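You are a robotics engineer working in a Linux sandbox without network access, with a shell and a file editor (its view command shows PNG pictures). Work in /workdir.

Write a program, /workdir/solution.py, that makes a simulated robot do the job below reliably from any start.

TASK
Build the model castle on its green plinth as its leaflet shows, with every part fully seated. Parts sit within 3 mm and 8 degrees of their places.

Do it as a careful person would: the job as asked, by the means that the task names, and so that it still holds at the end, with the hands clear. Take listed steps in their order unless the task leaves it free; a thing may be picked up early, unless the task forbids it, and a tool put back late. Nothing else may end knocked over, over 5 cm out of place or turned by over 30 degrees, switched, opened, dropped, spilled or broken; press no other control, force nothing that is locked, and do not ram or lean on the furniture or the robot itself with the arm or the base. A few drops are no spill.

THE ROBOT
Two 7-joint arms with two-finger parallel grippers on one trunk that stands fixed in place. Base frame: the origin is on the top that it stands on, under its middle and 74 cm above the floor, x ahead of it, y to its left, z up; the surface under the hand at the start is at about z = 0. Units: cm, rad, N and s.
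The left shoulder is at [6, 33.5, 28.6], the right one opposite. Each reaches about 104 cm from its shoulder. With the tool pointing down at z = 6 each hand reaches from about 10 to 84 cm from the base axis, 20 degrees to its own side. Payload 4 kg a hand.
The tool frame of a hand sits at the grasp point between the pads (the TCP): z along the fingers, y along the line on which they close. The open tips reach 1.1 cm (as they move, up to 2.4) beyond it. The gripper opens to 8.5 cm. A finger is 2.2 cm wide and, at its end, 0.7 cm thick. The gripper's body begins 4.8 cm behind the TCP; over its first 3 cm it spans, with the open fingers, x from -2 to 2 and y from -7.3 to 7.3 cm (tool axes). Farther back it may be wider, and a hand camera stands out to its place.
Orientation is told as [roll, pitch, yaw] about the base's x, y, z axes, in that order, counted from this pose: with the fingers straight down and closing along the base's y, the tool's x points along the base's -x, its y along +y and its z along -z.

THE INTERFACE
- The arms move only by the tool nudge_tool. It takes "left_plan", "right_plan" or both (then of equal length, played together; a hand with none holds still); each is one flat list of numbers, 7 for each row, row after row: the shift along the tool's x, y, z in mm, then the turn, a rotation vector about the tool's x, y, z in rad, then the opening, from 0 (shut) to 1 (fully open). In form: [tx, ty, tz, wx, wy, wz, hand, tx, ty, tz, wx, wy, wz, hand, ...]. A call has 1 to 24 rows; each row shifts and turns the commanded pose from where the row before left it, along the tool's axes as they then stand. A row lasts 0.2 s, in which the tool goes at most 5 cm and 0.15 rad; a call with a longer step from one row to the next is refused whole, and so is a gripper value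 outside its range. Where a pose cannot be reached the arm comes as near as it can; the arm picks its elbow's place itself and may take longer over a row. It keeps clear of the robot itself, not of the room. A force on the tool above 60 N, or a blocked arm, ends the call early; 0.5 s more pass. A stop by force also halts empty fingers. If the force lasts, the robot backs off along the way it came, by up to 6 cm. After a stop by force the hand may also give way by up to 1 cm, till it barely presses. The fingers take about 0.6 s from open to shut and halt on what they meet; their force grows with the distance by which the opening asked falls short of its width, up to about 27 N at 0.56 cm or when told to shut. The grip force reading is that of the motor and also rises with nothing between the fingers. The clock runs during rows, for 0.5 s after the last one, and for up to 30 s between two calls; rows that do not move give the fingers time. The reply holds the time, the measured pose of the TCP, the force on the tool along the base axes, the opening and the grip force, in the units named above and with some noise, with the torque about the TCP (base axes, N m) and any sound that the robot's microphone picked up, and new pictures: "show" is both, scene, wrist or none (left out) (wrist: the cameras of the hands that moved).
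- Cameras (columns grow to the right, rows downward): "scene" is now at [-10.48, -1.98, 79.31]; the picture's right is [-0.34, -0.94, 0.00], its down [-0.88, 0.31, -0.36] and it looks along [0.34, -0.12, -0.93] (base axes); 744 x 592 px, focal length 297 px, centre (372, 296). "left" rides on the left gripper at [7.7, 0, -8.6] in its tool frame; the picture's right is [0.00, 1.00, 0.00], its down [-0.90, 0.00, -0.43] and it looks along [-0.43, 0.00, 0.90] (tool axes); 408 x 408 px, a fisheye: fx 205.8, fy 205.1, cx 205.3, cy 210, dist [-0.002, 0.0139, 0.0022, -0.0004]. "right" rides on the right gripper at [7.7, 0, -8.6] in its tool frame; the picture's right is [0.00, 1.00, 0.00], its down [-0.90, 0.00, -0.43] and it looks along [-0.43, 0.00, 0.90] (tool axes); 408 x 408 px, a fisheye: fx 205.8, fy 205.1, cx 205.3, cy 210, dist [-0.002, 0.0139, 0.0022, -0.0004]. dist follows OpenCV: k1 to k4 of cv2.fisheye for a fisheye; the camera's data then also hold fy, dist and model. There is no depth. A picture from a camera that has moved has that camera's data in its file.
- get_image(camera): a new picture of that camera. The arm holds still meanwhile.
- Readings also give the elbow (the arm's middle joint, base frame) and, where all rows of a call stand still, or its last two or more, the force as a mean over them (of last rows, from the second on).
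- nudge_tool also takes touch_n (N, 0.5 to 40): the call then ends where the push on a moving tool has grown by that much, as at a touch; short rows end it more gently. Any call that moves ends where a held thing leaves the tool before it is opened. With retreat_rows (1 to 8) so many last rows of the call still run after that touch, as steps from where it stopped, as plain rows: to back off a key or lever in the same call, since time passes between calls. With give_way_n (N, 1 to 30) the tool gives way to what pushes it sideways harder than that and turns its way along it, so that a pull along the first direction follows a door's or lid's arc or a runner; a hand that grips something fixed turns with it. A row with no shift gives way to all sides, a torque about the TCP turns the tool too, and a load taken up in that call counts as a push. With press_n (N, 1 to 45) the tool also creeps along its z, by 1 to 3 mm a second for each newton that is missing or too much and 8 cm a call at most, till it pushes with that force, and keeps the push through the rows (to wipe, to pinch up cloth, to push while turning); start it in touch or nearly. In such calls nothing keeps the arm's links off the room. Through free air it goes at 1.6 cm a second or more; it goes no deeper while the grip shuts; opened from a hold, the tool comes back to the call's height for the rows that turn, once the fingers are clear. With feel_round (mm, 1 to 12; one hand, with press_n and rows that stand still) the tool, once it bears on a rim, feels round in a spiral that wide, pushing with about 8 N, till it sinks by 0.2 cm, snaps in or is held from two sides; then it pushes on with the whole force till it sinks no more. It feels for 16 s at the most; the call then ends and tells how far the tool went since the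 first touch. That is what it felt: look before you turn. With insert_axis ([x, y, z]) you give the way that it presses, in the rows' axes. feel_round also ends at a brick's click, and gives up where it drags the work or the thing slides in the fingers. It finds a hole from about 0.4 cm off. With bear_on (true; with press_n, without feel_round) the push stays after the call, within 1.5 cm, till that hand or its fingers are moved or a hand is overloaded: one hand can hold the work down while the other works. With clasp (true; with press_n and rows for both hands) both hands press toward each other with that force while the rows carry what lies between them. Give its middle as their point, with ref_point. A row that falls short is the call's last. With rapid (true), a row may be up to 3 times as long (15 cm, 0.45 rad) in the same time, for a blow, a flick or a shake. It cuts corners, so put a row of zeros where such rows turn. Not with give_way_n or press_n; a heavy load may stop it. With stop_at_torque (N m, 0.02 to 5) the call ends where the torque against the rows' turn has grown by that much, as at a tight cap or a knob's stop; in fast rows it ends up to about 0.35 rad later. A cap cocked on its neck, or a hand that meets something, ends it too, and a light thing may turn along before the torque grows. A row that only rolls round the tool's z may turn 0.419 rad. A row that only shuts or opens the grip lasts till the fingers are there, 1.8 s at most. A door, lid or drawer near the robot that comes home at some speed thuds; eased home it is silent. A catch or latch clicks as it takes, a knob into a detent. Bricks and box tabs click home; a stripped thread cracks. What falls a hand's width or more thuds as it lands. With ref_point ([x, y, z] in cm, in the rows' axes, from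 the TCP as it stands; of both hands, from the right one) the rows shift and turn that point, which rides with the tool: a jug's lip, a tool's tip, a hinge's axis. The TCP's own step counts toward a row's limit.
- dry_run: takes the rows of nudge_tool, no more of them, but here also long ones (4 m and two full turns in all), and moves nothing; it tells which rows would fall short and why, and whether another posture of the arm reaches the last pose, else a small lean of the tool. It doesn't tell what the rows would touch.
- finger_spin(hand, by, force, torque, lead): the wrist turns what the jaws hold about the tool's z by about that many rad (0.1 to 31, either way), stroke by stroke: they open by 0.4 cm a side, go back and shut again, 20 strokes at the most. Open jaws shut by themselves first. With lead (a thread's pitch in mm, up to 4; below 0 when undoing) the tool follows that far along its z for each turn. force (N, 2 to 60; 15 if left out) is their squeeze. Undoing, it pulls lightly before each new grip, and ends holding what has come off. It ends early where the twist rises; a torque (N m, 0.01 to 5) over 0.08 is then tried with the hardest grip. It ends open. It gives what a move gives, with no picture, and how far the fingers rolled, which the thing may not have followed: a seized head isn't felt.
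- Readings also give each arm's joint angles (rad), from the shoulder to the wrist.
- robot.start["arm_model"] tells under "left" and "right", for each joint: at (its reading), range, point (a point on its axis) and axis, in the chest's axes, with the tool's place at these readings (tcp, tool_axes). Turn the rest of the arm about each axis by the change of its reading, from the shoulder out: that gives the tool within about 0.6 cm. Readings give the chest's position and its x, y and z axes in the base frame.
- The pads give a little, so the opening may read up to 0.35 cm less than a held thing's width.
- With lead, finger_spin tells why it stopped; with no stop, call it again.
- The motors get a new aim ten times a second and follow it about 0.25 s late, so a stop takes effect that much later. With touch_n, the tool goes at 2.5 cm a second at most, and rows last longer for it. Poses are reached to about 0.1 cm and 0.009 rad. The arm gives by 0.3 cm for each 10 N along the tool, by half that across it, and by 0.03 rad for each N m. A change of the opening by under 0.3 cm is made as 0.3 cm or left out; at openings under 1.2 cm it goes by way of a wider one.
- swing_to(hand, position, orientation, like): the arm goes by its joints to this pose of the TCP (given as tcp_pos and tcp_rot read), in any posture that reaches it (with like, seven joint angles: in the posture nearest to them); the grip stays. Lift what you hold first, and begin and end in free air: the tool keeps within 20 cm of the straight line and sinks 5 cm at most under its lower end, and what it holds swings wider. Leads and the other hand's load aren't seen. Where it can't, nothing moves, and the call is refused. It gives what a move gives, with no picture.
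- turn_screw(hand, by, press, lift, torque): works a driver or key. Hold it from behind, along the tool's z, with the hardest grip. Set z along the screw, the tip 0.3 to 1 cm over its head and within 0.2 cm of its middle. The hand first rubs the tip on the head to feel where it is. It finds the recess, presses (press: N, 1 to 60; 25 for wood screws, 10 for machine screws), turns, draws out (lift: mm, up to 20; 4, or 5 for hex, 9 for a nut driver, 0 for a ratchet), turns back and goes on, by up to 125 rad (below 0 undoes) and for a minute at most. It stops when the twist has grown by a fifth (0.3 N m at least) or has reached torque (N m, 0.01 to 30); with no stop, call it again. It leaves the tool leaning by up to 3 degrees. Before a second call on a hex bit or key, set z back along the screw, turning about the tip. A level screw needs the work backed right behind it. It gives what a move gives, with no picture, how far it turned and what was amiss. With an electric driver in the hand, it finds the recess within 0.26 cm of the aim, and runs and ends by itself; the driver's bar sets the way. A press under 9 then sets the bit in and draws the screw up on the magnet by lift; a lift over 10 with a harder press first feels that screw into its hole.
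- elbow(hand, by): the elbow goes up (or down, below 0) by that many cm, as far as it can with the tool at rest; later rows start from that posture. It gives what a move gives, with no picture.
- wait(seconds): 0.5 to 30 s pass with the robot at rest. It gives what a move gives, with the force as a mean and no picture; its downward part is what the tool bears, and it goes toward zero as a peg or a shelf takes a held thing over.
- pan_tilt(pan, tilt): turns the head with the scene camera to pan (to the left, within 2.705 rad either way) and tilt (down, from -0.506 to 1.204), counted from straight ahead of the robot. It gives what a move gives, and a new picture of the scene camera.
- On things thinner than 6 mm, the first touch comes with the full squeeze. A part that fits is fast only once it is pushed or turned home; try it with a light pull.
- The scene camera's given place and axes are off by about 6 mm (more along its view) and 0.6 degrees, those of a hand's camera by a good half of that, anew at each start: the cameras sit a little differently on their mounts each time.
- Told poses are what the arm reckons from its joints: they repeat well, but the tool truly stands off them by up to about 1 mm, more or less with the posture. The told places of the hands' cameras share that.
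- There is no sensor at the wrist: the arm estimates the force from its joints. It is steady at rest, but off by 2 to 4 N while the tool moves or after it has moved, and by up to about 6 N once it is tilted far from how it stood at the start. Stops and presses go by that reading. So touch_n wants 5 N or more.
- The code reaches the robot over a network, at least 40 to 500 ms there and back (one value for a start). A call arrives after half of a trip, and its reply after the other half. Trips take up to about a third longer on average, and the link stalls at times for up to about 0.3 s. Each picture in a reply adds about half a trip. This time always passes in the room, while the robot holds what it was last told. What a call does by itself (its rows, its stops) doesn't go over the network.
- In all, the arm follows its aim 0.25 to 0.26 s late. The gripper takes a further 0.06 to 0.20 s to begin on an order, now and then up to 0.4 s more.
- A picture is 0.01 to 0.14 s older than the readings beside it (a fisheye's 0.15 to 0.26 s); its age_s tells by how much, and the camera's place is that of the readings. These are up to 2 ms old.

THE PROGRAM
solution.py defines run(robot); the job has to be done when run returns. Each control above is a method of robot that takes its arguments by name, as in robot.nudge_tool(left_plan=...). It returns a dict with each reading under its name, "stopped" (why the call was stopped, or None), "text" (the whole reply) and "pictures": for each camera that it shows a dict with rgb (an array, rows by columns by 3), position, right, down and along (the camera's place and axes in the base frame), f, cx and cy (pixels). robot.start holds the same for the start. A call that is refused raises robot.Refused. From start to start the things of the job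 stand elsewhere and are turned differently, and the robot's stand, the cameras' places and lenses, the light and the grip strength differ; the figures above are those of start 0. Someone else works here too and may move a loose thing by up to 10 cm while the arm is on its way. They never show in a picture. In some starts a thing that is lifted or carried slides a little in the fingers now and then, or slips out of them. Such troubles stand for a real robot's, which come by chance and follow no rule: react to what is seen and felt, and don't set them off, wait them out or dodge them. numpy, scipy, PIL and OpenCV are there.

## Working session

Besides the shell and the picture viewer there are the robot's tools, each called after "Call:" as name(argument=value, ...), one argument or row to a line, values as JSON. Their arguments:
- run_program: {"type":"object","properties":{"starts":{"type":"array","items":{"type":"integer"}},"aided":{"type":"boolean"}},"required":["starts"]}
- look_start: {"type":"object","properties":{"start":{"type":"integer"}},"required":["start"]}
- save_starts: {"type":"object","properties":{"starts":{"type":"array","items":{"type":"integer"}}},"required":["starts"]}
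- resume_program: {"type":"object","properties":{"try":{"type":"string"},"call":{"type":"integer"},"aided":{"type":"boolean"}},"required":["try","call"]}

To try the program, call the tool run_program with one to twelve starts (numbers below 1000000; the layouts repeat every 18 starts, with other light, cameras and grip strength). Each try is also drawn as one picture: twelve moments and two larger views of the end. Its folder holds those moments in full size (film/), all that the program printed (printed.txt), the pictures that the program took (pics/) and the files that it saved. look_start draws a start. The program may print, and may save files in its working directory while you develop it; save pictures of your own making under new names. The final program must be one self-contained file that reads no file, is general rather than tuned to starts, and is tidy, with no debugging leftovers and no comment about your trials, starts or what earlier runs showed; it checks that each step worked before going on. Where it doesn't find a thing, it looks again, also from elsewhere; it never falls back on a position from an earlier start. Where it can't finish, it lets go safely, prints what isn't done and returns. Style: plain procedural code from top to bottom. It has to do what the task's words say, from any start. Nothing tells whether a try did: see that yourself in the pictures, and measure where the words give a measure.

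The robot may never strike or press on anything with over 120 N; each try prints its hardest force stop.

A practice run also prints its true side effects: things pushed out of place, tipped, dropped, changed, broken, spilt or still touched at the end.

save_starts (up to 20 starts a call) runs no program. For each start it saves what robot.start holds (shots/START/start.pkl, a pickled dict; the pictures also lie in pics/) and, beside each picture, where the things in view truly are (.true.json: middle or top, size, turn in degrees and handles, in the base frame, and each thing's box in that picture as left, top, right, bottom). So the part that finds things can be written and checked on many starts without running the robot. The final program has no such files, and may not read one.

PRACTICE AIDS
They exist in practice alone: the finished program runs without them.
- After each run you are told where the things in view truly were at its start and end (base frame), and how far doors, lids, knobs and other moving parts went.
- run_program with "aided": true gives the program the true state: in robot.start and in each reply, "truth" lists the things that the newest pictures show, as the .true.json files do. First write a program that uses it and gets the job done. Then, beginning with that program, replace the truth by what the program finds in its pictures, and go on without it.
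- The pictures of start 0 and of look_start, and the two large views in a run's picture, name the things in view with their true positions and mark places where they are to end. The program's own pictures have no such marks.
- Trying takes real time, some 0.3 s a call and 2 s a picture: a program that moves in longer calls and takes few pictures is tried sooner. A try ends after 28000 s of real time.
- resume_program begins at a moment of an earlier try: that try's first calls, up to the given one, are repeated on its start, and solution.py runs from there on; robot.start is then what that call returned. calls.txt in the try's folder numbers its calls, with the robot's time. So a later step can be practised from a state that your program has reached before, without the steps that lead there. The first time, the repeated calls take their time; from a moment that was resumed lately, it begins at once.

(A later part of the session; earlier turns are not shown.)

```bash
cd /workdir && cat src/70_handling.py
```

```text
# ---------------------------------------------------------------- keeping track of the parts

def loose_parts():
    return [p for p in S.parts if not any(p is q for q in (*S.built.values(), *S.held.values()))]


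def holder_of(part):
    return next((hand for hand in HANDS if S.held[hand] is part), None)


def lose(part, where):
    part.pose, part.last_seen, part.views, part.searches = None, where, [], 0


def note_holder(part):
    """Where a part that can't stand alone is seen standing, there is its holder."""
    for holder in S.holders:
        if holder.part is part and abs(part.pose[2, 2]) > 0.9:
            foot = apply(part.pose, UP * part.shape.middle[2]) * (1, 1, 0)
            holder.pose = shift(*foot + UP * ground(foot)) @ turn(z=np.arctan2(part.pose[1, 0], part.pose[0, 0]))


def things_near(point, without):
    """The shapes and poses of what may hide something at a point."""
    return [(p.shape, p.pose) for p in S.parts + S.holders
            if p is not without and p.pose is not None and norm(centre(p) - point) < 14]


def views_round(hand, point, count=3, turn_by=0.0, out=11.0, height=23.0):
    """Close views of a point from several sides."""
    park(OTHER[hand])
    views, toward = [], np.arctan2(*(tool(hand)[:2, 3] - point[:2])[::-1]) + turn_by
    for k in range(count):
        for aside, far, up in ((0, out, 0), (0.6, out, 0), (-0.6, out, 0), (0, 4, 2), (0, out, 7)):
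            angle = toward + 2 * np.pi * k / count + aside
            eye = np.r_[point[:2] + far * np.array([np.cos(angle), np.sin(angle)]), height + up]
            view = look_from(hand, eye, point)
            if view:
                views.append(view)
                break
    return views


def recheck(views, point):
    """Fits the loose parts round a point anew; one that the views don't confirm counts as lost."""
    for part in loose_parts():
        if part.pose is not None and norm(centre(part) - point) < 15:
            seen, others = nearest_views(views, centre(part), 7), things_near(centre(part), part)
            if len(seen) >= 2:
                again = Record(**vars(part))
                best_fit(again, [part.pose], seen, others)
                rate(again, seen, others)
                dbg('recheck', part.name, part.rating, again.rating, again.support, centre(again) - centre(part), truth_error(part))
                if again.rating < 0.72 * min(part.rating, 0.7):
                    lose(part, centre(part))
                elif norm(centre(again) - centre(part)) > 0.3:
                    part.pose, part.views = again.pose, []


def adopt(lost, found, views):
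    """Gives lost parts the poses of those that were found."""
    for find in found:
        if find.rating > LEAST_RATING:
            part = next(p for p in lost if p.pose is None and p.name == find.name)
            part.pose, part.rating, part.support = find.pose, find.rating, find.support
            part.views = nearest_views(views, centre(part), 4)
            note_holder(part)


def on_seat(part, step, views):
    """What the views show of a part on or about the seat of a step."""
    seat = seat_of(step)
    find, others = Record(name=part.name, shape=part.shape), things_near(seat[:3, 3], part)
    fit = fit_about(part.shape, seat, views, others)
    find.pose, find.support = fit.pose, fit.support
    rate(find, views, others)
    return find


def find_lost(part, step):
    """Looks for a part whose place is unknown: where it was last seen, then all over the table."""
    part.searches += 1
    if part.searches <= 2 and part.last_seen is not None:
        spot = part.last_seen * (1, 1, 0)
        hand = HANDS[int(spot[1] < 0) ^ (part.searches == 2)]
        if S.built and part.searches == 1 and norm(spot - S.plinth[:3, 3]) < 20:
            check_castle(hand, S.built)
        views = views_round(hand, spot, 5, part.searches, height=26)
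        recheck(views, spot)
        corner, size = spot[:2] - 20, (40, 40)
    else:
        views = view_table(offset=(-3, 7)[part.searches % 2])
        corner, size = S.plinth[:2, 3] - TABLE_SIZE[::-1] / 2, TABLE_SIZE[::-1]
    lost, known = [p for p in loose_parts() if p.pose is None], [p for p in S.parts if p.pose is not None]
    found = find_parts(Counter(p.name for p in lost), views, corner, size, known) if views else []
    if part.name == STEPS[step][0] and not any(find.name == part.name and find.rating > GOOD_RATING for find in found):
        seated = on_seat(part, step, views)
        dbg('on seat', seated.rating, seated.support)
        if seated.rating > max([0.5] + [find.rating for find in found if find.name == part.name]):
            found = [seated] + [find for find in found if find.name != part.name]
    dbg('search', part.searches, [(f.name, f.rating, centre(f), truth_error(f)) for f in found])
    adopt(lost, found, views)


def inspect(hand, part):
    """Looks closely at a part and at what stands round it."""
    middle = centre(part)
    views = views_round(hand, middle)
    recheck(views, middle)
    if part.pose is not None:
        part.views = views + part.views[:4]
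        polish(part, part.views, things_near(middle, part))
        at_rest = settled(part.shape, part.pose)
        if distance(part.shape, part.pose, at_rest) < (0.4 if -0.35 < hovering(part.shape, part.pose) < 0 else 0.25):
            part.pose = at_rest
        note_holder(part)
        dbg('inspected', part.name, len(views), part.rating, part.support, centre(part) - middle, truth_error(part))


# ---------------------------------------------------------------- taking and leaving

# How a part may have slid between the pads: along the tool's x and z, and turned about its y.
SMALL_SLIDES = [(0, 0, 0), (0.5, 0, 0), (-0.5, 0, 0), (0, 0.5, 0), (0, 1.0, 0), (0, -0.4, 0), (0, 0, 0.17), (0, 0, -0.17)]
LONG_SLIDES = list(product([0], np.arange(0, 3.1, 0.6), (0, 0.2, -0.2)))
LOOSE_HOLD = (0.3, 0.04, 0.3, 0.006, 0.1, 0.008), (6, 5, 4, 3, 2, 2)


def fit_hold(hand, views, start, slides, spread, reaches):
    """Fits a held part, which the pads leave free to slide and to turn about their axis, from poses near start."""
    part, at = S.held[hand], tool(hand)
    others = things_near(centre(part), part)
    fits = [fit_pose(part.shape, at @ shift(x=x, z=z) @ turn(y=angle) @ inv(at) @ start, views, spread, reaches, others,
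                     axes=at[:3, :3]) for x, z, angle in slides]
    return max(fits, key=lambda fit: fit.support + 0.3 * coloured(part.shape, fit.pose, views, others))


def by_pole(hand, view, *ranges):
    """A held flag's pose: where a view best shows its red pole and the pole's end.

    The ranges tell how far it may have moved along the tool's x, y and z, and turned about its y.
    """
    at, red = tool(hand), redness(view.smooth)
    moves = np.array(list(product(*ranges)))
    poses = np.tile(np.eye(4), (len(moves), 1, 1))
    poses[:, :3, :3], poses[:, :3, 3] = Rotation.from_rotvec(moves[:, 3:] * (0, 1, 0)).as_matrix(), moves[:, :3]
    poses = at @ poses @ S.held[hand].as_taken
    tips, axes = poses[:, :3, 3], poses[:, :3, 2]
    across = np.cross(axes, unit(tips - camera_pose(view)[:3, 3]))
    sine = norm(across)[:, None]
    pole, end = tips + axes * np.arange(0.2, 3, 0.3)[:, None, None], tips - axes * 0.14 * np.sqrt(sine ** -2 - 1)
    middle, left, right = (sample(red, project(view, pole + unit(across) * aside)).sum(0) for aside in (0, 0.4, -0.4))
    within, beyond = (sample(red, project(view, end + axes / sine * along)) for along in (0.2, -0.2))
    return poses[np.argmax(((2 * middle - left - right) / 8 + within - beyond) / (1 + moves[:, 0] ** 2))]


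def refine_hold(hand, view):
    """Corrects a held part's place by the hand's own view, which tells little about depth and tilt.

    Tells whether the part looks as if it had slid.
    """
    part, at = S.held[hand], tool(hand)
    part.pose = at @ part.as_taken
    if part.name == "flag":
        part.pose = by_pole(hand, view, np.arange(-0.8, 0.81, 0.02), np.arange(-0.14, 0.15, 0.02), [0], [0])
        part.in_hand = inv(at) @ part.pose
        dbg('hold flag', part.in_hand[:3, 3] - part.as_taken[:3, 3], truth_error(part), show=(view, [(part.shape, part.pose)]))
        return True
    near = fit_hold(hand, [view], part.pose, [(0, 0, 0)], (0.1, 0.04, 0.015, 0.004, 0.015, 0.005), (4, 3, 2, 2))
    free = fit_hold(hand, [view], part.pose, SMALL_SLIDES + LONG_SLIDES[9::3], *LOOSE_HOLD)
    apart = np.median(norm(project(view, apply(free.pose, part.shape.skin)) - project(view, apply(near.pose, part.shape.skin))))
    dbg('hold', part.name, near.support, free.support, apart, (inv(at) @ near.pose)[:3, 3] - part.as_taken[:3, 3], truth_error(part, near.pose), show=(view, [(part.shape, near.pose), (part.shape, free.pose)]))
    part.pose, part.in_hand = near.pose, inv(at) @ near.pose
    return apart > 2 and free.support > 1.25 * near.support


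def agreement(part, pose, views):
    """How well the views confirm a part's pose, each with the small error that its camera may have."""
    others = things_near(centre(part), part)
    fits = [fit_pose(part.shape, pose, [view], [0.1] * 3 + [0.006] * 3, (4, 3, 2), others) for view in views]
    return np.mean([fit.support for fit in fits])


def measure_hold(hand, views):
    """Finds a held part by views from both hands; tells how far it has slid."""
    part, at = S.held[hand], tool(hand)
    part.pose = at @ part.as_taken
    if part.name == "flag" and abs(part.pose[:3, 2] @ at[:3, 2]) > 0.6 and part.pose[2, 2] > 0.9:
        pose = by_pole(hand, views[-1], np.arange(-1, 1.01, 0.05), [0], np.arange(-0.6, 2.8, 0.08), np.arange(-0.3, 0.31, 0.02))
        sure = True
    else:
        pose = part.pose
        for slides in (SMALL_SLIDES + LONG_SLIDES[3:], SMALL_SLIDES, SMALL_SLIDES):
            pose = fit_hold(hand, views, pose, slides, *LOOSE_HOLD).pose
        sure = agreement(part, pose, views) > max(1.1 * agreement(part, part.pose, views), 0.3)
    slid = distance(part.shape, pose, part.pose)
    dbg('measured', slid, agreement(part, pose, views), agreement(part, part.pose, views), truth_error(part), truth_error(part, pose), show=(views[-1], [(part.shape, part.pose), (part.shape, pose)]))
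    slid *= sure and slid > (0.2 if part.failures else 0.45)
    if slid:
        dbg('SLID', slid)
        part.pose, part.as_taken = pose, inv(at) @ pose
        part.grip = Record(pose=inv(part.as_taken), width=opening(hand))
    part.in_hand = part.as_taken
    return slid


def side_view(hand):
    """A view of a held part from the other hand, as nearly along the line between the pads as can be; or None."""
    at, target = tool(hand), centre(S.held[hand])
    toward = unit((6, -SIDE[hand] * 33, target[2]) - target)
    ways = [unit(np.array([np.cos(a), np.sin(a), rise])) for a in np.arange(16) * np.pi / 8 for rise in (0.45, 0.8)]
    for way in sorted(ways, key=lambda way: -abs(way @ at[:3, 1]) - 0.3 * way @ toward):
        sight = np.linspace(target + 3 * way, target + 20 * way, 18)
        if abs(way @ at[:3, 1]) > 0.45 and box_gap(hand_boxes(opening(hand))[-3:], at, sight) > 1:
            view = look_from(OTHER[hand], sight[-1], target)
            if view:
                return view
    return None


def feel_toward(hand, goal, step=0.2):
    """Moves slowly till the tool meets something; tells how far it stayed short of the goal."""
    play(hand, line(S.command[hand], goal, step=step), touch_n=6)
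    return norm(tool(hand)[:3, 3] - goal[:3, 3])


def close_on(hand, part, grip):
    """Goes from the stand-off to a grip on a part and shuts the fingers."""
    start, goal = S.command[hand], part.pose @ grip.pose
    move(hand, goal @ shift(z=-STAND_OFF * 0.8))
    short = feel_toward(hand, goal, step=0.45)
    if short < 0.35:
        set_fingers(hand, 0)
    dbg('closed', short, bool(S.reading['stopped']), opening(hand), grip.width, S.reading[hand + '_force'])
    if short >= 0.35 or abs(opening(hand) - grip.width + 0.05) > min(0.4, grip.width * 0.3):
        set_fingers(hand, max(grip.width + LET_GO, opening(hand) + 0.4))
        move(hand, start, step=1.5)
        raise Trouble(f"the {hand} hand did not get hold of the {part.name}")
    off = inv(tool(hand)) @ goal
    part.in_hand = part.as_taken = shift(x=off[0, 3], z=off[2, 3]) @ turn(y=rotvec(off)[1]) @ inv(grip.pose)
    S.held[hand], part.grip, part.views, part.failures = part, grip, [], 0


def take(part, pick):
    """Picks a part up."""
    part.pose = part.pose @ pick.spin
    hand, goal = pick.hand, part.pose @ pick.pose
    park(OTHER[hand])
    set_fingers(hand, pick.width + pick.play)
    travel(hand, goal @ shift(z=-STAND_OFF), [goal, shift(z=STAND_OFF) @ goal], margin=min(pick.margin, 1.0))
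    view, others = photograph(hand), things_near(centre(part), part)
    now = fit_pose(part.shape, part.pose, [view], (0.15, 0.15, 0.01, 0.005, 0.005, 0.03), (6, 4, 3, 2), others)
    colour = coloured(part.shape, now.pose, [view], others)
    dbg('before grip', now.support, colour, apply(now.pose, part.shape.middle) - centre(part), truth_error(part, now.pose), show=(view, [(part.shape, now.pose)]))
    if now.support + 0.3 * colour < 0.75 * min(part.rating, 0.7) or distance(part.shape, now.pose, part.pose) > 0.5:
        part.views = []
        raise Trouble(f"the {part.name} is not where it was seen")
    part.pose = by_pennant(part, now.pose, [view])
    try:
        close_on(hand, part, pick)
    except Trouble:
        part.views = []
        S.dead_ends.append((hand, goal @ shift(z=-STAND_OFF)))
        raise
    move(hand, shift(z=STAND_OFF) @ S.command[hand], step=1.0)


def let_go(hand, wider):
    """Opens the fingers and draws them back."""
    set_fingers(hand, opening(hand) + wider)
    S.held[hand] = None
    move(hand, S.command[hand] @ shift(z=-STAND_OFF), step=1.5)


def carry_over(hand, part, pose, height):
    """Brings a held part to some height over a pose."""
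    park(OTHER[hand])
    goal = pose @ inv(part.in_hand)
    travel(hand, shift(z=height) @ goal, [goal, goal @ shift(z=-STAND_OFF)], margin=1.0)


def set_down(hand, part, pose):
    """Sets a held part on the table."""
    carry_over(hand, part, pose, STAND_OFF)
    feel_toward(hand, shift(z=-0.6) @ pose @ inv(part.in_hand), step=0.3)
    part.pose = settled(part.shape, tool(hand) @ part.in_hand)
    let_go(hand, PLAY)


def lay_aside(hand):
    """Puts a held part down on a free spot just as it hangs, with the tool pointing down."""
    part = S.held[hand]
    for spot in free_spots(part):
        at = pointing_down(spot[:3, 3], np.arctan2(spot[1, 0], spot[0, 0]))
        lowest = min(hovering(part.shape, at @ part.in_hand), ground_gap(hand_boxes(opening(hand)), at) - 0.3)
        at = shift(z=-lowest) @ at
        if find_route(hand, shift(z=STAND_OFF) @ at, [at], margin=1.0, tidy=False):
            return set_down(hand, part, at @ part.in_hand)
    go_home(hand)
    raise Trouble(f"there is no room for the {part.name}")


def hand_over(giver, part, grip, pose):
    """Passes a held part to the other hand."""
    taker = OTHER[giver]
    park(taker)
    goal = pose @ inv(part.in_hand)
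    travel(giver, goal, [goal @ shift(z=-STAND_OFF)])
    part.pose = tool(giver) @ part.in_hand
    goal = part.pose @ grip.pose
    set_fingers(taker, grip.width + PLAY)
    travel(taker, goal @ shift(z=-STAND_OFF), [goal], margin=0.4)
    views = [photograph(giver), photograph(taker)]
    measure_hold(giver, views)
    part.pose = fit_pose(part.shape, part.pose, views, (0.15, 0.15, 0.15, 0.02, 0.02, 0.02), (4, 3, 2)).pose
    dbg('offered', truth_error(part), show=(views[1], [(part.shape, part.pose)]))
    close_on(taker, part, grip)
    let_go(giver, LET_GO)
    park(giver)


def recover():
    """After a mishap: backs the hands away from whatever they are near."""
    S.command = {hand: tool(hand) for hand in HANDS}
    for hand in sorted(HANDS, key=lambda hand: S.held[hand] is not None):
        at = tool(hand)
        if box_gap(hand_boxes(opening(hand)), at, obstacles(hand)) < 2.5 or at[2, 3] < 14:
            back = shift(z=STAND_OFF) @ at if S.held[hand] else at @ shift(z=-STAND_OFF)
            if feel_toward(hand, back, step=0.5) > 3:  # a push that eases is felt as a touch, too
                feel_toward(hand, back, step=0.5)


# ---------------------------------------------------------------- seating a part

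SEATED = 0.25  # how far over its seat a part may seem to be when it is down
DROPS_IN = {"portcullis": 2.0, "flag": 0.6}  # heights from which deep seats take their parts for sure
FIRST_SEARCH = (0, 0, 0.12, -0.12)  # along the tool's x, where the pads leave a part free
WIDER_SEARCH = (0, 0.09, -0.09, 0.18, -0.18, 0.27, -0.27, 0.36, -0.36)


def fit_plinth(views):
    return fit_pose(PLINTH, S.plinth, views, (0.2, 0.2, 0.015, 0.0005, 0.0005, 0.006), (6, 4, 3, 2),
                    things_near(S.plinth[:3, 3], None))


def sight_plinth(views):
    """Fits the plinth anew; the board that bears it is loose, and the castle goes with it."""
    fit = fit_plinth(views)
    drift = fit.pose @ inv(S.plinth)
    dbg('plinth', fit.support, fit.pose[:3, 3] - S.plinth[:3, 3], 1000 * rotvec(drift)[2])
    S.plinth = fit.pose
    for part in S.built.values():
        part.pose = drift @ part.pose


def sight_seat(hand, step, from_aside=False):
    """Finds the held part and its seat in one view, so that the camera's errors are the same for both.

    Where the part may have slid, the other hand takes a second view.
    """
    view, below, part = photograph(hand), STEPS[step][1], S.held[hand]
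    in_question = refine_hold(hand, view)
    sight_plinth([view])
    if below is not None:
        base = S.built[below]
        fit = fit_pose(base.shape, base.pose, [view], (0.05, 0.05, 0.015, 0.002, 0.002, 0.004), (3, 2, 2),
                       things_near(centre(base), base), prior=seat_of(below))
        dbg('base', fit.support, apply(fit.pose, base.shape.middle) - apply(seat_of(below), base.shape.middle))
        base.pose = fit.pose
    second = side_view(hand) if from_aside and (in_question or part.failures or part.name in HOLDERS) else None
    if second:
        second.told = S.plinth @ inv(fit_plinth([second]).pose) @ second.told
        play(OTHER[hand], second.way_back)
        slid = measure_hold(hand, [view, second])
        part.failures += 2 * (slid > 0.8)
        if slid > 0.5:
            raise Trouble(f"the {part.name} has slid in the {hand} hand")


def feel_in(hand, part, step, spin):
    """Feels for the seat with a held part that hangs over it; tells at what height it is in, or None."""
    _, below, _, depth = STEPS[step]

    def aim(height, aside=(0, 0)):
        return shift(*tool(hand)[:2, :2] @ aside, height) @ seat_of(step) @ spin @ inv(part.in_hand)

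    def press(**options):
        play(hand, [S.command[hand]] * 3, press_n=12, insert_axis=(-tool(hand)[2, :3]).tolist(), **options)

    def over_seat():
        return apply(inv(seat_of(step)), (tool(hand) @ part.in_hand)[:3, 3])[2]

    move(hand, aim(over_seat()))
    if feel_toward(hand, aim(depth + 0.7), step=0.5) > 0.4:
        return None
    for attempt, along in enumerate(WIDER_SEARCH if part.failures else FIRST_SEARCH):
        aside = along, 0.05 * np.sin(2.4 * (attempt + part.failures)) * bool(along)
        sight_seat(hand, step)
        move(hand, aim(over_seat() - 0.35, aside))
        feel_toward(hand, aim(-0.3, aside), step=0.15)
        dbg('touch', attempt, apply(inv(seat_of(step)), (tool(hand) @ part.in_hand)[:3, 3]), S.reading[hand + '_force'], bool(S.reading['stopped']), truth_error(part, None, step))
        if over_seat() > depth + 0.35:
            return None
        if over_seat() > SEATED - 0.1:
            press()
            dbg('pressed', over_seat(), S.reading[hand + '_force'], truth_error(part, None, step))
        if over_seat() > depth - 0.15 and below is None and attempt % 3 == 2:
            press(feel_round=2)
            dbg('felt', over_seat(), bool(S.reading['stopped']), truth_error(part, None, step))
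        height = over_seat()
        if height < DROPS_IN.get(part.name, min(0.43 * depth, 0.4)):
            return height
        if height > depth - 0.15:  # it stands on the rim, which tells how far it sticks out of the fingers
            part.in_hand = part.as_taken = inv(tool(hand)) @ shift(z=depth - height) @ tool(hand) @ part.as_taken
        move(hand, shift(z=depth + 0.7 - over_seat()) @ S.command[hand], step=0.5)
    return None


def insert(hand, part, step, spin):
    """Lowers a held part into its seat, aiming by the hand's camera and by touch."""
    skyline = max([PLINTH_TOP + 1] + [apply(p.pose, p.shape.skin)[:, 2].max() for p in S.built.values()])
    carry_over(hand, part, seat_of(step) @ spin, skyline + SAG + 1.5 - seat_of(step)[2, 3])
    hover = S.command[hand][2, 3]
    sight_seat(hand, step, from_aside=True)
    height = feel_in(hand, part, step, spin)
    if height is None:
        part.failures += 1
        move(hand, shift(z=hover - S.command[hand][2, 3]) @ S.command[hand], step=1.0)
        raise Trouble(f"the {part.name} does not go in")
    part.pose, S.built[step] = seat_of(step), part
    let_go(hand, LET_GO)
    if height > SEATED or astray(step, [photograph(hand)]) is not None:
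        check_castle(hand, [step])


def fit_about(shape, seat, views, others):
    """The best fit of a part that may have come to rest over its seat, beside it or askew."""
    starts = [seat, shift(z=0.6) @ seat] + [seat @ shift(z=0.3) @ turn(*lean) for lean in np.vstack([np.eye(3), -np.eye(3)]) * 0.12]
    spread = (0.08, 0.08, 0.3, 0.05, 0.05, 0.05)
    if len(views) > 2:
        spread = (0.3, 0.3, 0.3, 0.1, 0.1, 0.1)
        starts += [seat @ shift(*aside, 0.5) for aside in ((0.8, 0), (-0.8, 0), (0, 0.8), (0, -0.8))]
    return max((fit_pose(shape, start, views, spread, (5, 4, 3, 2), others) for start in starts), key=lambda fit: fit.support)


def astray(step, views):
    """Where the views show the part of a step if that is not its seat; else None."""
    part, seat = S.built[step], seat_of(step)
    others = things_near(centre(part), part)
    seated = fit_pose(part.shape, seat, views, (0.05, 0.05, 0.02, 0.004, 0.004, 0.01), (3, 2, 2), others)
    free = fit_about(part.shape, seat, views, others)
    limit, least = (0.35, 0.3) if len(views) > 2 else (0.28, 0.2)
    off = norm(apply(free.pose, part.shape.middle) - apply(seat, part.shape.middle))
    pennant = by_pennant(part, free.pose, views)
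    twist = abs(rotvec(inv(seat) @ pennant)[2]) if part.shape.turns == 1 else 0
    dbg('seat', step, len(views), seated.support, free.support, off, distance(part.shape, free.pose, seat), coloured(part.shape, seat, views, others), twist, truth_error(part, None, step), show=(views[0], [(part.shape, seated.pose), (part.shape, free.pose)]))
    if seated.support < least or twist > 0.09 or off > limit and free.support > 1.1 * seated.support:
        return pennant
    return None


def unbuild(step):
    """Counts the part of a step, and all that rests on it, as loose again."""
    part = S.built.pop(step)
    part.views = []
    for later in list(S.built):
        if later in S.built and STEPS[later][1] == step:
            unbuild(later)


def check_castle(hand, steps):
    """Looks at the castle from all round; parts that are not in their seats count as loose again.

    A part that bears another is partly hidden, and is in its seat if that one is.
    """
    views = views_round(hand, S.plinth[:3, 3] + 3 * UP, 4, out=14, height=27)
    if len(views) < 3:
        views += views_round(OTHER[hand], S.plinth[:3, 3] + 3 * UP, 4, out=14, height=27)
    sight_plinth(views)
    for step in sorted(steps, reverse=True):
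        hidden = any(later > step and STEPS[later][1] in (step, STEPS[step][1] or -1) for later in S.built)
        pose = None if hidden or step not in S.built else astray(step, views)
        if pose is not None:
            dbg('UNSEATED', step)
            print(f"the {STEPS[step][0]} is not in its seat")
            S.built[step].pose = pose
            unbuild(step)
```

```bash
cd /workdir && cat src/90_main.py src/60_planning.py
```

```text
# ---------------------------------------------------------------- the job

def begin(robot):
    """Takes over the robot and what it tells of itself."""
    S.robot, S.reading = robot, robot.start
    S.arm_model = {hand: {key: np.array(value) for key, value in robot.start["arm_model"][hand].items()}
                   for hand in HANDS}
    S.chest, S.robot_points = np.array(robot.start["chest position"]), robot_points()
    S.command = {hand: tool(hand) for hand in HANDS}
    S.camera_place = {hand: apply(inv(tool(hand)), robot.start["pictures"][hand]["position"]) for hand in HANDS}
    S.grip, S.held = dict.fromkeys(HANDS, 1.0), dict.fromkeys(HANDS)
    S.mount = {camera: np.eye(4) for camera in (*HANDS, "scene")}
    S.wood, S.parts, S.holders, S.built, S.dead_ends = {}, [], [], {}, []


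def survey():
    """Finds the plinth and the leaflet, calibrates the cameras and gives views of the whole table."""
    for pans in ((0.3, -0.3), (0.0, 0.7, -0.7), (0.15, -0.15)):
        views = overview(pans)
        S.plinth = find_plinth(views)
        if S.plinth is not None:
            break
        for hand in HANDS:
            move(hand, shift(-4, SIDE[hand] * 4) @ S.command[hand])
    else:
        raise Trouble("the plinth was not found")
    S.leaflet = find_leaflet(views)
    close = []
    for hand in HANDS:
        park(OTHER[hand])
        close += view_plinth(hand)
    views = view_table()
    park("left")
    views += overview((0.3, -0.3))
    S.plinth = find_plinth(close)
    calibrate(close + views)
    measure_wood(close + views)
    S.leaflet = find_leaflet(views)
    return close + views


def take_stock(views):
    """Finds all the parts of the kit."""
    S.parts = [Record(name=name, shape=SHAPES[name], pose=None, last_seen=None, searches=0) for name, *_ in STEPS]
    S.holders = [Record(shape=HOLDERS[p.name], pose=None, part=p) for p in S.parts if p.name in HOLDERS]
    found = find_parts(Counter(p.name for p in S.parts), views, S.plinth[:2, 3] - (32, 56), (66, 112))
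    adopt(S.parts, found, views)
    dbg('stock', [round(f.rating, 2) for f in found])


def fetch(step):
    """Takes up a part for a step."""
    choices = [p for p in loose_parts() if p.name == STEPS[step][0] and p.pose is not None]
    plans = [(part, plan_pick(part, step)) for part in choices]
    plans = [(part, pick) for part, pick in plans if pick]
    if not plans:
        S.dead_ends = []
        for part in choices:
            inspect(HANDS[int(centre(part)[1] < 0)], part)
        raise Trouble(f"no {STEPS[step][0]} can be reached")
    part, pick = min(plans, key=lambda plan: plan[1].cost)
    inspect(pick.hand, part)
    if to_look_for(step):
        return
    pick = plan_pick(part, step, pick.hand) if part.pose is not None else None
    if pick is None:
        raise Trouble(f"the {part.name} can't be taken")
    dbg('pick', pick.hand, pick.action, pick.width, pick.cost, pick.margin, slant(pick.pose), slant(part.pose @ pick.spin @ pick.pose))
    take(part, pick)


def bring_on(hand, step):
    """Does the best thing that can be done with the part in a hand; one that keeps failing is gripped anew."""
    part = S.held[hand]
    regrip = part.failures >= (5 if part.name in HOLDERS else 2)
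    for action, test in ways_on(part, step)[1]:
        how = None if action == "place" and regrip else test(hand, part.grip)
        if how is not None:
            dbg('action', action)
            if action == "place":
                return insert(hand, part, step, how)
            return set_down(hand, part, how) if action == "set down" else hand_over(hand, part, *how)
    dbg('action', 'aside')
    return lay_aside(hand)


def steps_left():
    return [step for step in range(len(STEPS)) if step not in S.built]


def to_look_for(step):
    """A lost part that is worth a search now, or None; one that a step needs is worth more searches."""
    needed = not any(p.name == STEPS[step][0] and p.pose is not None for p in loose_parts())
    return next((p for p in loose_parts() if p.pose is None and p.searches < (5 if needed and p.name == STEPS[step][0] else 2)), None)


def work_on(step):
    """Does the next thing that a step of the leaflet needs."""
    hand, lost = next((hand for hand in HANDS if S.held[hand]), None), to_look_for(step)
    if hand:
        bring_on(hand, step)
    elif lost:
        find_lost(lost, step)
    else:
        fetch(step)
    if not steps_left():
        check_castle(hand, S.built)


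def build():
    """Carries out the leaflet's steps in their order, trying again where something goes wrong."""
    tries, told = Counter(), set()
    while steps_left() and tries[steps_left()[0]] < 24:
        step = steps_left()[0]
        if not tries[step]:
            dbg('STEP', step, STEPS[step][0])
            S.dead_ends = []
        tries[step] += 1
        try:
            work_on(step)
        except Trouble as trouble:
            if (step, str(trouble)) not in told:
                told.add((step, str(trouble)))
                print(f"{STEPS[step][0]}: {trouble}")
            with suppress(Trouble):
                recover()


def clear_away():
    """Puts down what a hand still holds and takes the hands away from the castle."""
    for hand in HANDS * 2:
        with suppress(Trouble):
            recover()
            if S.held[hand]:
                lay_aside(hand)
            park(hand)


def run(robot):
    for shape in SHAPES.values():
        shape.templates, shape.grips = list(templates(shape)), grips(shape)
    begin(robot)
    try:
        take_stock(survey())
    except Trouble as trouble:
        print(f"Nothing is built: {trouble}")
        return
    build()
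    clear_away()
    print("Not done: " + ", ".join(STEPS[step][0] for step in steps_left()) if steps_left() else "The castle is built.")


# ---------------------------------------------------------------- choosing grips

STAND_OFF = 5.0  # how far back along its fingers a hand waits before and after a grip
PLAY = 1.6  # how much wider than a part the fingers open to take it
LET_GO = 0.7  # and to leave it


def grips(shape):
    """Ways to hold a shape, the firm ones first: the tool's pose in the shape's frame and the width."""
    found = []
    for rank, (axis, width) in enumerate(shape.pinches):
        closing = np.eye(3)[axis]
        a, b = np.delete(np.eye(3), axis, 0)
        middle = np.array([0, 0, width / 2 if axis == Z else shape.middle[2]])
        steps = np.arange(-90, 91)[:, None] * 0.1
        face = (middle + (steps * a)[:, None] + steps * b).reshape(-1, 3)
        face = face[np.logical_and(*[inside(shape.solids, face + closing * s * (width / 2 - 0.01)) for s in (1, -1)])]
        boxes = hand_boxes(width + 0.2)
        for angle in np.arange(24 // (shape.turns if axis == Z else 1)) * np.pi / 12:
            for y in (closing, -closing)[:2 if axis == Z or shape.turns == 1 else 1]:
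                z = np.cos(angle) * a + np.sin(angle) * b
                x = np.cross(y, z)
                across, along = (face - face.mean(0)) @ x, (face - face.mean(0)) @ z
                for side, depth in product((0, 0.7, -0.7, 1.5, -1.5, 4, -4, 7, -7), (0.22, 0.5, 0.75, 1.1, 1.6, 2.3, 3.1)):
                    under = abs(across - side) < 1.1
                    tip = along[under].min(initial=99) + depth
                    pressed = under & (along < tip)
                    if (pressed & (abs(across - side) < 0.85)).sum() < 15:
                        continue
                    pose = frame(x, y, z, face.mean(0) + side * x + (tip - tip_reach(width)) * z)
                    lever, spot = np.sqrt(face[pressed].var(0).sum()), face[pressed].mean(0)
                    cost = (0.1 * rank + 0.1 / min(lever, 0.85) + 0.15 / min(depth, 2.3) + 0.04 * norm(spot - middle)
                            + 0.2 * abs(across[pressed].mean() - side))
                    if box_gap(boxes, pose, shape.skin) > 0.05:
                        found.append(Record(pose=pose, width=width, cost=cost))
    return sorted(found, key=lambda grip: grip.cost)


def grips_for(part):
    """A part's grips; a flag that has fallen over can also be held by its pole with the pads level."""
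    shape = part.shape
    if part.name != "flag" or part.pose[2, 2] > 0.9:
        return shape.grips
    level = turn(z=np.arctan2(-part.pose[2, 0], part.pose[2, 1]))
    rolled = [Record(pose=level @ grip.pose, width=grip.width, cost=grip.cost) for grip in shape.grips]
    return shape.grips + [grip for grip in rolled if box_gap(hand_boxes(grip.width + 0.2), grip.pose, shape.skin) > 0.05]


def symmetries(shape):
    return [turn(z=2 * np.pi * k / shape.turns) for k in range(shape.turns)]


def slant(pose):
    """How far a tool's fingers are from pointing straight down."""
    return np.arccos(np.clip(-pose[2, 2], -1, 1))


def access(hand, part):
    """A test of whether a hand can come to a pose, open or shut there and leave, with the other one parked."""
    other = OTHER[hand]
    points = np.vstack([room_points([part]), arm_points(other, posture_at(other, PARKED_JOINTS), bare=True)])
    tree, known = cKDTree(points), {}

    def works(pose, width, wider, margin):
        boxes = hand_boxes(width, wider)
        back, lifted = pose @ shift(z=-STAND_OFF), shift(z=STAND_OFF) @ pose
        key = tuple(np.round(pose[:3] / (0.05, 0.05, 0.05, 4)).ravel())
        if key not in known:
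            known[key] = Record(near=points[tree.query_ball_point(apply(pose, (0, 0, -10)), 20)], reached=None)
        if known[key].reached is False or ground_gap(boxes, pose) < np.interp(margin, (0.15, 0.35), (-0.15, 0.15)):
            return False
        if any(box_gap(boxes, p, known[key].near) < margin for p in (pose, pose @ shift(z=-2), back, lifted)):
            return False
        if known[key].reached is None:
            known[key].reached = not (dead_end(hand, back) or dead_end(hand, lifted)) and bool(
                reach(hand, back, tree, (pose, lifted)))
        return known[key].reached

    return works


def seat_of(step):
    """Where the part of a step belongs."""
    _, base, place, _ = STEPS[step]
    return (S.plinth if base is None else S.built[base].pose) @ place


def placing(works, part, step, grip, steepest, margins=(0.8, 0.2)):
    """The turn in which a part in this grip can be lowered into its seat, or None."""
    if slant(grip.pose) > steepest:
        return None
    for margin in margins:
        for spin in symmetries(part.shape):
            if works(seat_of(step) @ spin @ grip.pose, grip.width, grip.width + LET_GO, margin):
                return spin
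    return None


def free_spots(part):
    """Poses in which a part could stand upright on level ground with room all round, the best first."""
    radius = norm(part.shape.skin[:, :2]).max()
    spots = np.array([on_table(u, v, 0) for u in np.arange(-44, 45, 2) for v in np.arange(-16, 21, 2)])
    rim = np.array([(x, y, 0) for x in (-1, 1) for y in (-1, 1)]) * (radius + 1)
    points = room_points([part])
    room = cKDTree(points[(points[:, 2] > BOARD_TOP) & (points[:, 2] < 20), :2]).query(spots[:, :2])[0] - radius
    shoulders = np.min([norm(spots - (6, SIDE[hand] * 33, 0)) for hand in HANDS], 0)
    level = np.ptp(ground(spots[:, None] + rim), axis=1) == 0
    cost = 0.05 * norm(spots - S.plinth[:3, 3]) - np.minimum(room, 7) - 0.4 * np.minimum(shoulders, 27)
    chosen = []
    for k in np.argsort(cost):
        if level[k] and room[k] > 1.5 and all(norm(spots[k] - spot) > 7 for spot in chosen):
            chosen.append(spots[k])
    return [shift(*spot + UP * ground(spot)) @ turn(z=k * np.pi / 4) for spot in chosen[:6] for k in range(8)]


def setting_down(works, spots, grip):
    """One of the poses in which a part in this grip can be stood on the table, or None."""
    if slant(grip.pose) < 1.15:
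        for pose in spots:
            if works(pose @ grip.pose, grip.width, grip.width + PLAY, 0.8):
                return pose
    return None


def hands_apart(giving, taking):
    """Whether two hands can hold a part in these grips at once, the second coming and the first leaving."""
    if giving.pose[:3, 2] @ taking.pose[:3, 2] > 0.3:
        return False
    points = apply(giving.pose, box_points(hand_boxes(giving.width, giving.width + LET_GO), 0.6))
    boxes = hand_boxes(taking.width, taking.width + PLAY)
    leaving, coming = -giving.pose[:3, 2], taking.pose[:3, 2]
    return all(box_gap(boxes, taking.pose, points + way * far) > 0.4
               for way, far in ((coming, 0), (coming, 1.5), (coming, 3), (leaving, 1.5), (leaving, 3)))


def meeting(part, holds):
    """A pose in free air at which both hands can hold a part, each with its tool as holds tells; or None."""
    points = room_points([part])
    tree = cKDTree(points)
    square = turn(*swing(unit(holds["right"][:3, 2] - holds["left"][:3, 2]), np.eye(3)[1]))
    beside = S.plinth[1, 3] - np.copysign(17, S.plinth[1, 3])
    for spot, yaw in product([(32, beside, 22), (32, 0, 30)], (0, 0.4, -0.4)):
        poses = [shift(*spot) @ turn(z=yaw) @ turn(y=k * np.pi / 6) @ square @ shift(*-part.shape.middle) for k in range(12)]
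        for pose in sorted(poses, key=lambda pose: sum(slant(pose @ hold) - (pose @ hold)[2, 0] / 3 for hold in holds.values())):
            arms = {}
            for hand, hold in holds.items():
                at, back = pose @ hold, pose @ hold @ shift(z=-STAND_OFF)
                if slant(at) < 1.8 and box_gap(hand_boxes(FULL_OPENING), at, points) > 2.5:
                    arms[hand] = not (dead_end(hand, at) or dead_end(hand, back)) and reach(hand, at, tree, [back])
            if len(arms) == 2 and all(arms.values()):
                return pose
    return None


def handing_over(hand, part, giving, receiving):
    """The other hand's grip and the pose at which it can take over a part in this grip, or None."""
    tries = 0
    for grip in receiving:
        for spin in symmetries(part.shape)[::max(part.shape.turns // 8, 1)]:
            taking = Record(pose=spin @ grip.pose, width=grip.width)
            if tries < 8 and hands_apart(giving, taking):
                tries += 1
                pose = meeting(part, {hand: giving.pose, OTHER[hand]: taking.pose})
                if pose is not None:
                    return taking, pose
    return None


def ways_on(part, step):
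    """What can be done with a part once it is held, from the best to the last resort.

    Each way is an action and a test that gives, for a hand and a grip, what the action needs, or None.
    """
    works, spots = {hand: access(hand, part) for hand in HANDS}, free_spots(part)
    stands = part.name not in HOLDERS

    def place(steepest):
        margins = (0.8, 0.2, 0.0) if holder_of(part) else (0.8, 0.2)
        return lambda hand, grip: placing(works[hand], part, step, grip, steepest, margins)

    def set_down(hand, grip):
        return setting_down(works[hand], spots, grip) if stands else None

    @cache
    def receiving(hand, straight):
        good = (g for g in part.shape.grips if (slant(g.pose) < 0.1) == straight and slant(g.pose) < 1.1
                and (placing(works[hand], part, step, g, 0.6) is not None or set_down(hand, g) is not None))
        return list(islice(good, 6 if straight else 40))

    def hand_over(straight):
        return lambda hand, grip: handing_over(hand, part, grip, receiving(OTHER[hand], straight))

    return works, [("place", place(0.3)), ("set down", set_down), ("place", place(0.9)),
                   ("hand over", hand_over(True)), ("hand over", hand_over(False))]


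def plan_pick(part, step, at_hand=None):
    """The hand and the grip to take a part with, so that it can be brought on to its seat; or None."""
    works, ways = ways_on(part, step)
    picks = []
    for hand, grip, spin in product(HANDS, grips_for(part), symmetries(part.shape)):
        pose = part.pose @ spin @ grip.pose
        if slant(pose) < 1.15:
            far = norm(pose[:2, 3] - (6, SIDE[hand] * 33))
            cost = grip.cost + 0.3 * slant(pose) + 0.6 * slant(grip.pose) + 0.003 * abs(far - 40) - 0.15 * (hand == at_hand)
            picks += [Record(hand=hand, grip=grip, spin=spin, pose=pose, play=play, margin=margin, cost=cost + extra)
                      for play, margin, extra in ((PLAY, 0.6, 0), (1.0, 0.35, 0.2), (0.7, 0.15, 1.0))]
    picks.sort(key=lambda pick: pick.cost)
    anyhow = [("lay aside", lambda hand, grip: True)]
    for last_resort, choices in ((False, ways), (True, ways), (False, anyhow), (True, anyhow)):
        for action, test in choices:
            dead_ends = set()
            for pick in picks:
                key, width = (pick.hand, id(pick.grip)), pick.grip.width
                if key in dead_ends or (pick.margin < 0.2 or pick.grip.cost > 1.0) != last_resort:
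                    continue
                if action in ("place", "set down") and slant(pick.grip.pose) > 1.15:
                    continue
                if works[pick.hand](pick.pose, width, min(width + pick.play, FULL_OPENING), pick.margin):
                    if test(pick.hand, pick.grip) is not None:
                        return Record(hand=pick.hand, spin=pick.spin, pose=pick.grip.pose, width=width, play=pick.play,
                                      margin=pick.margin, action=action, cost=pick.grip.cost + (choices is anyhow))
                    dead_ends.add(key)
    return None
```

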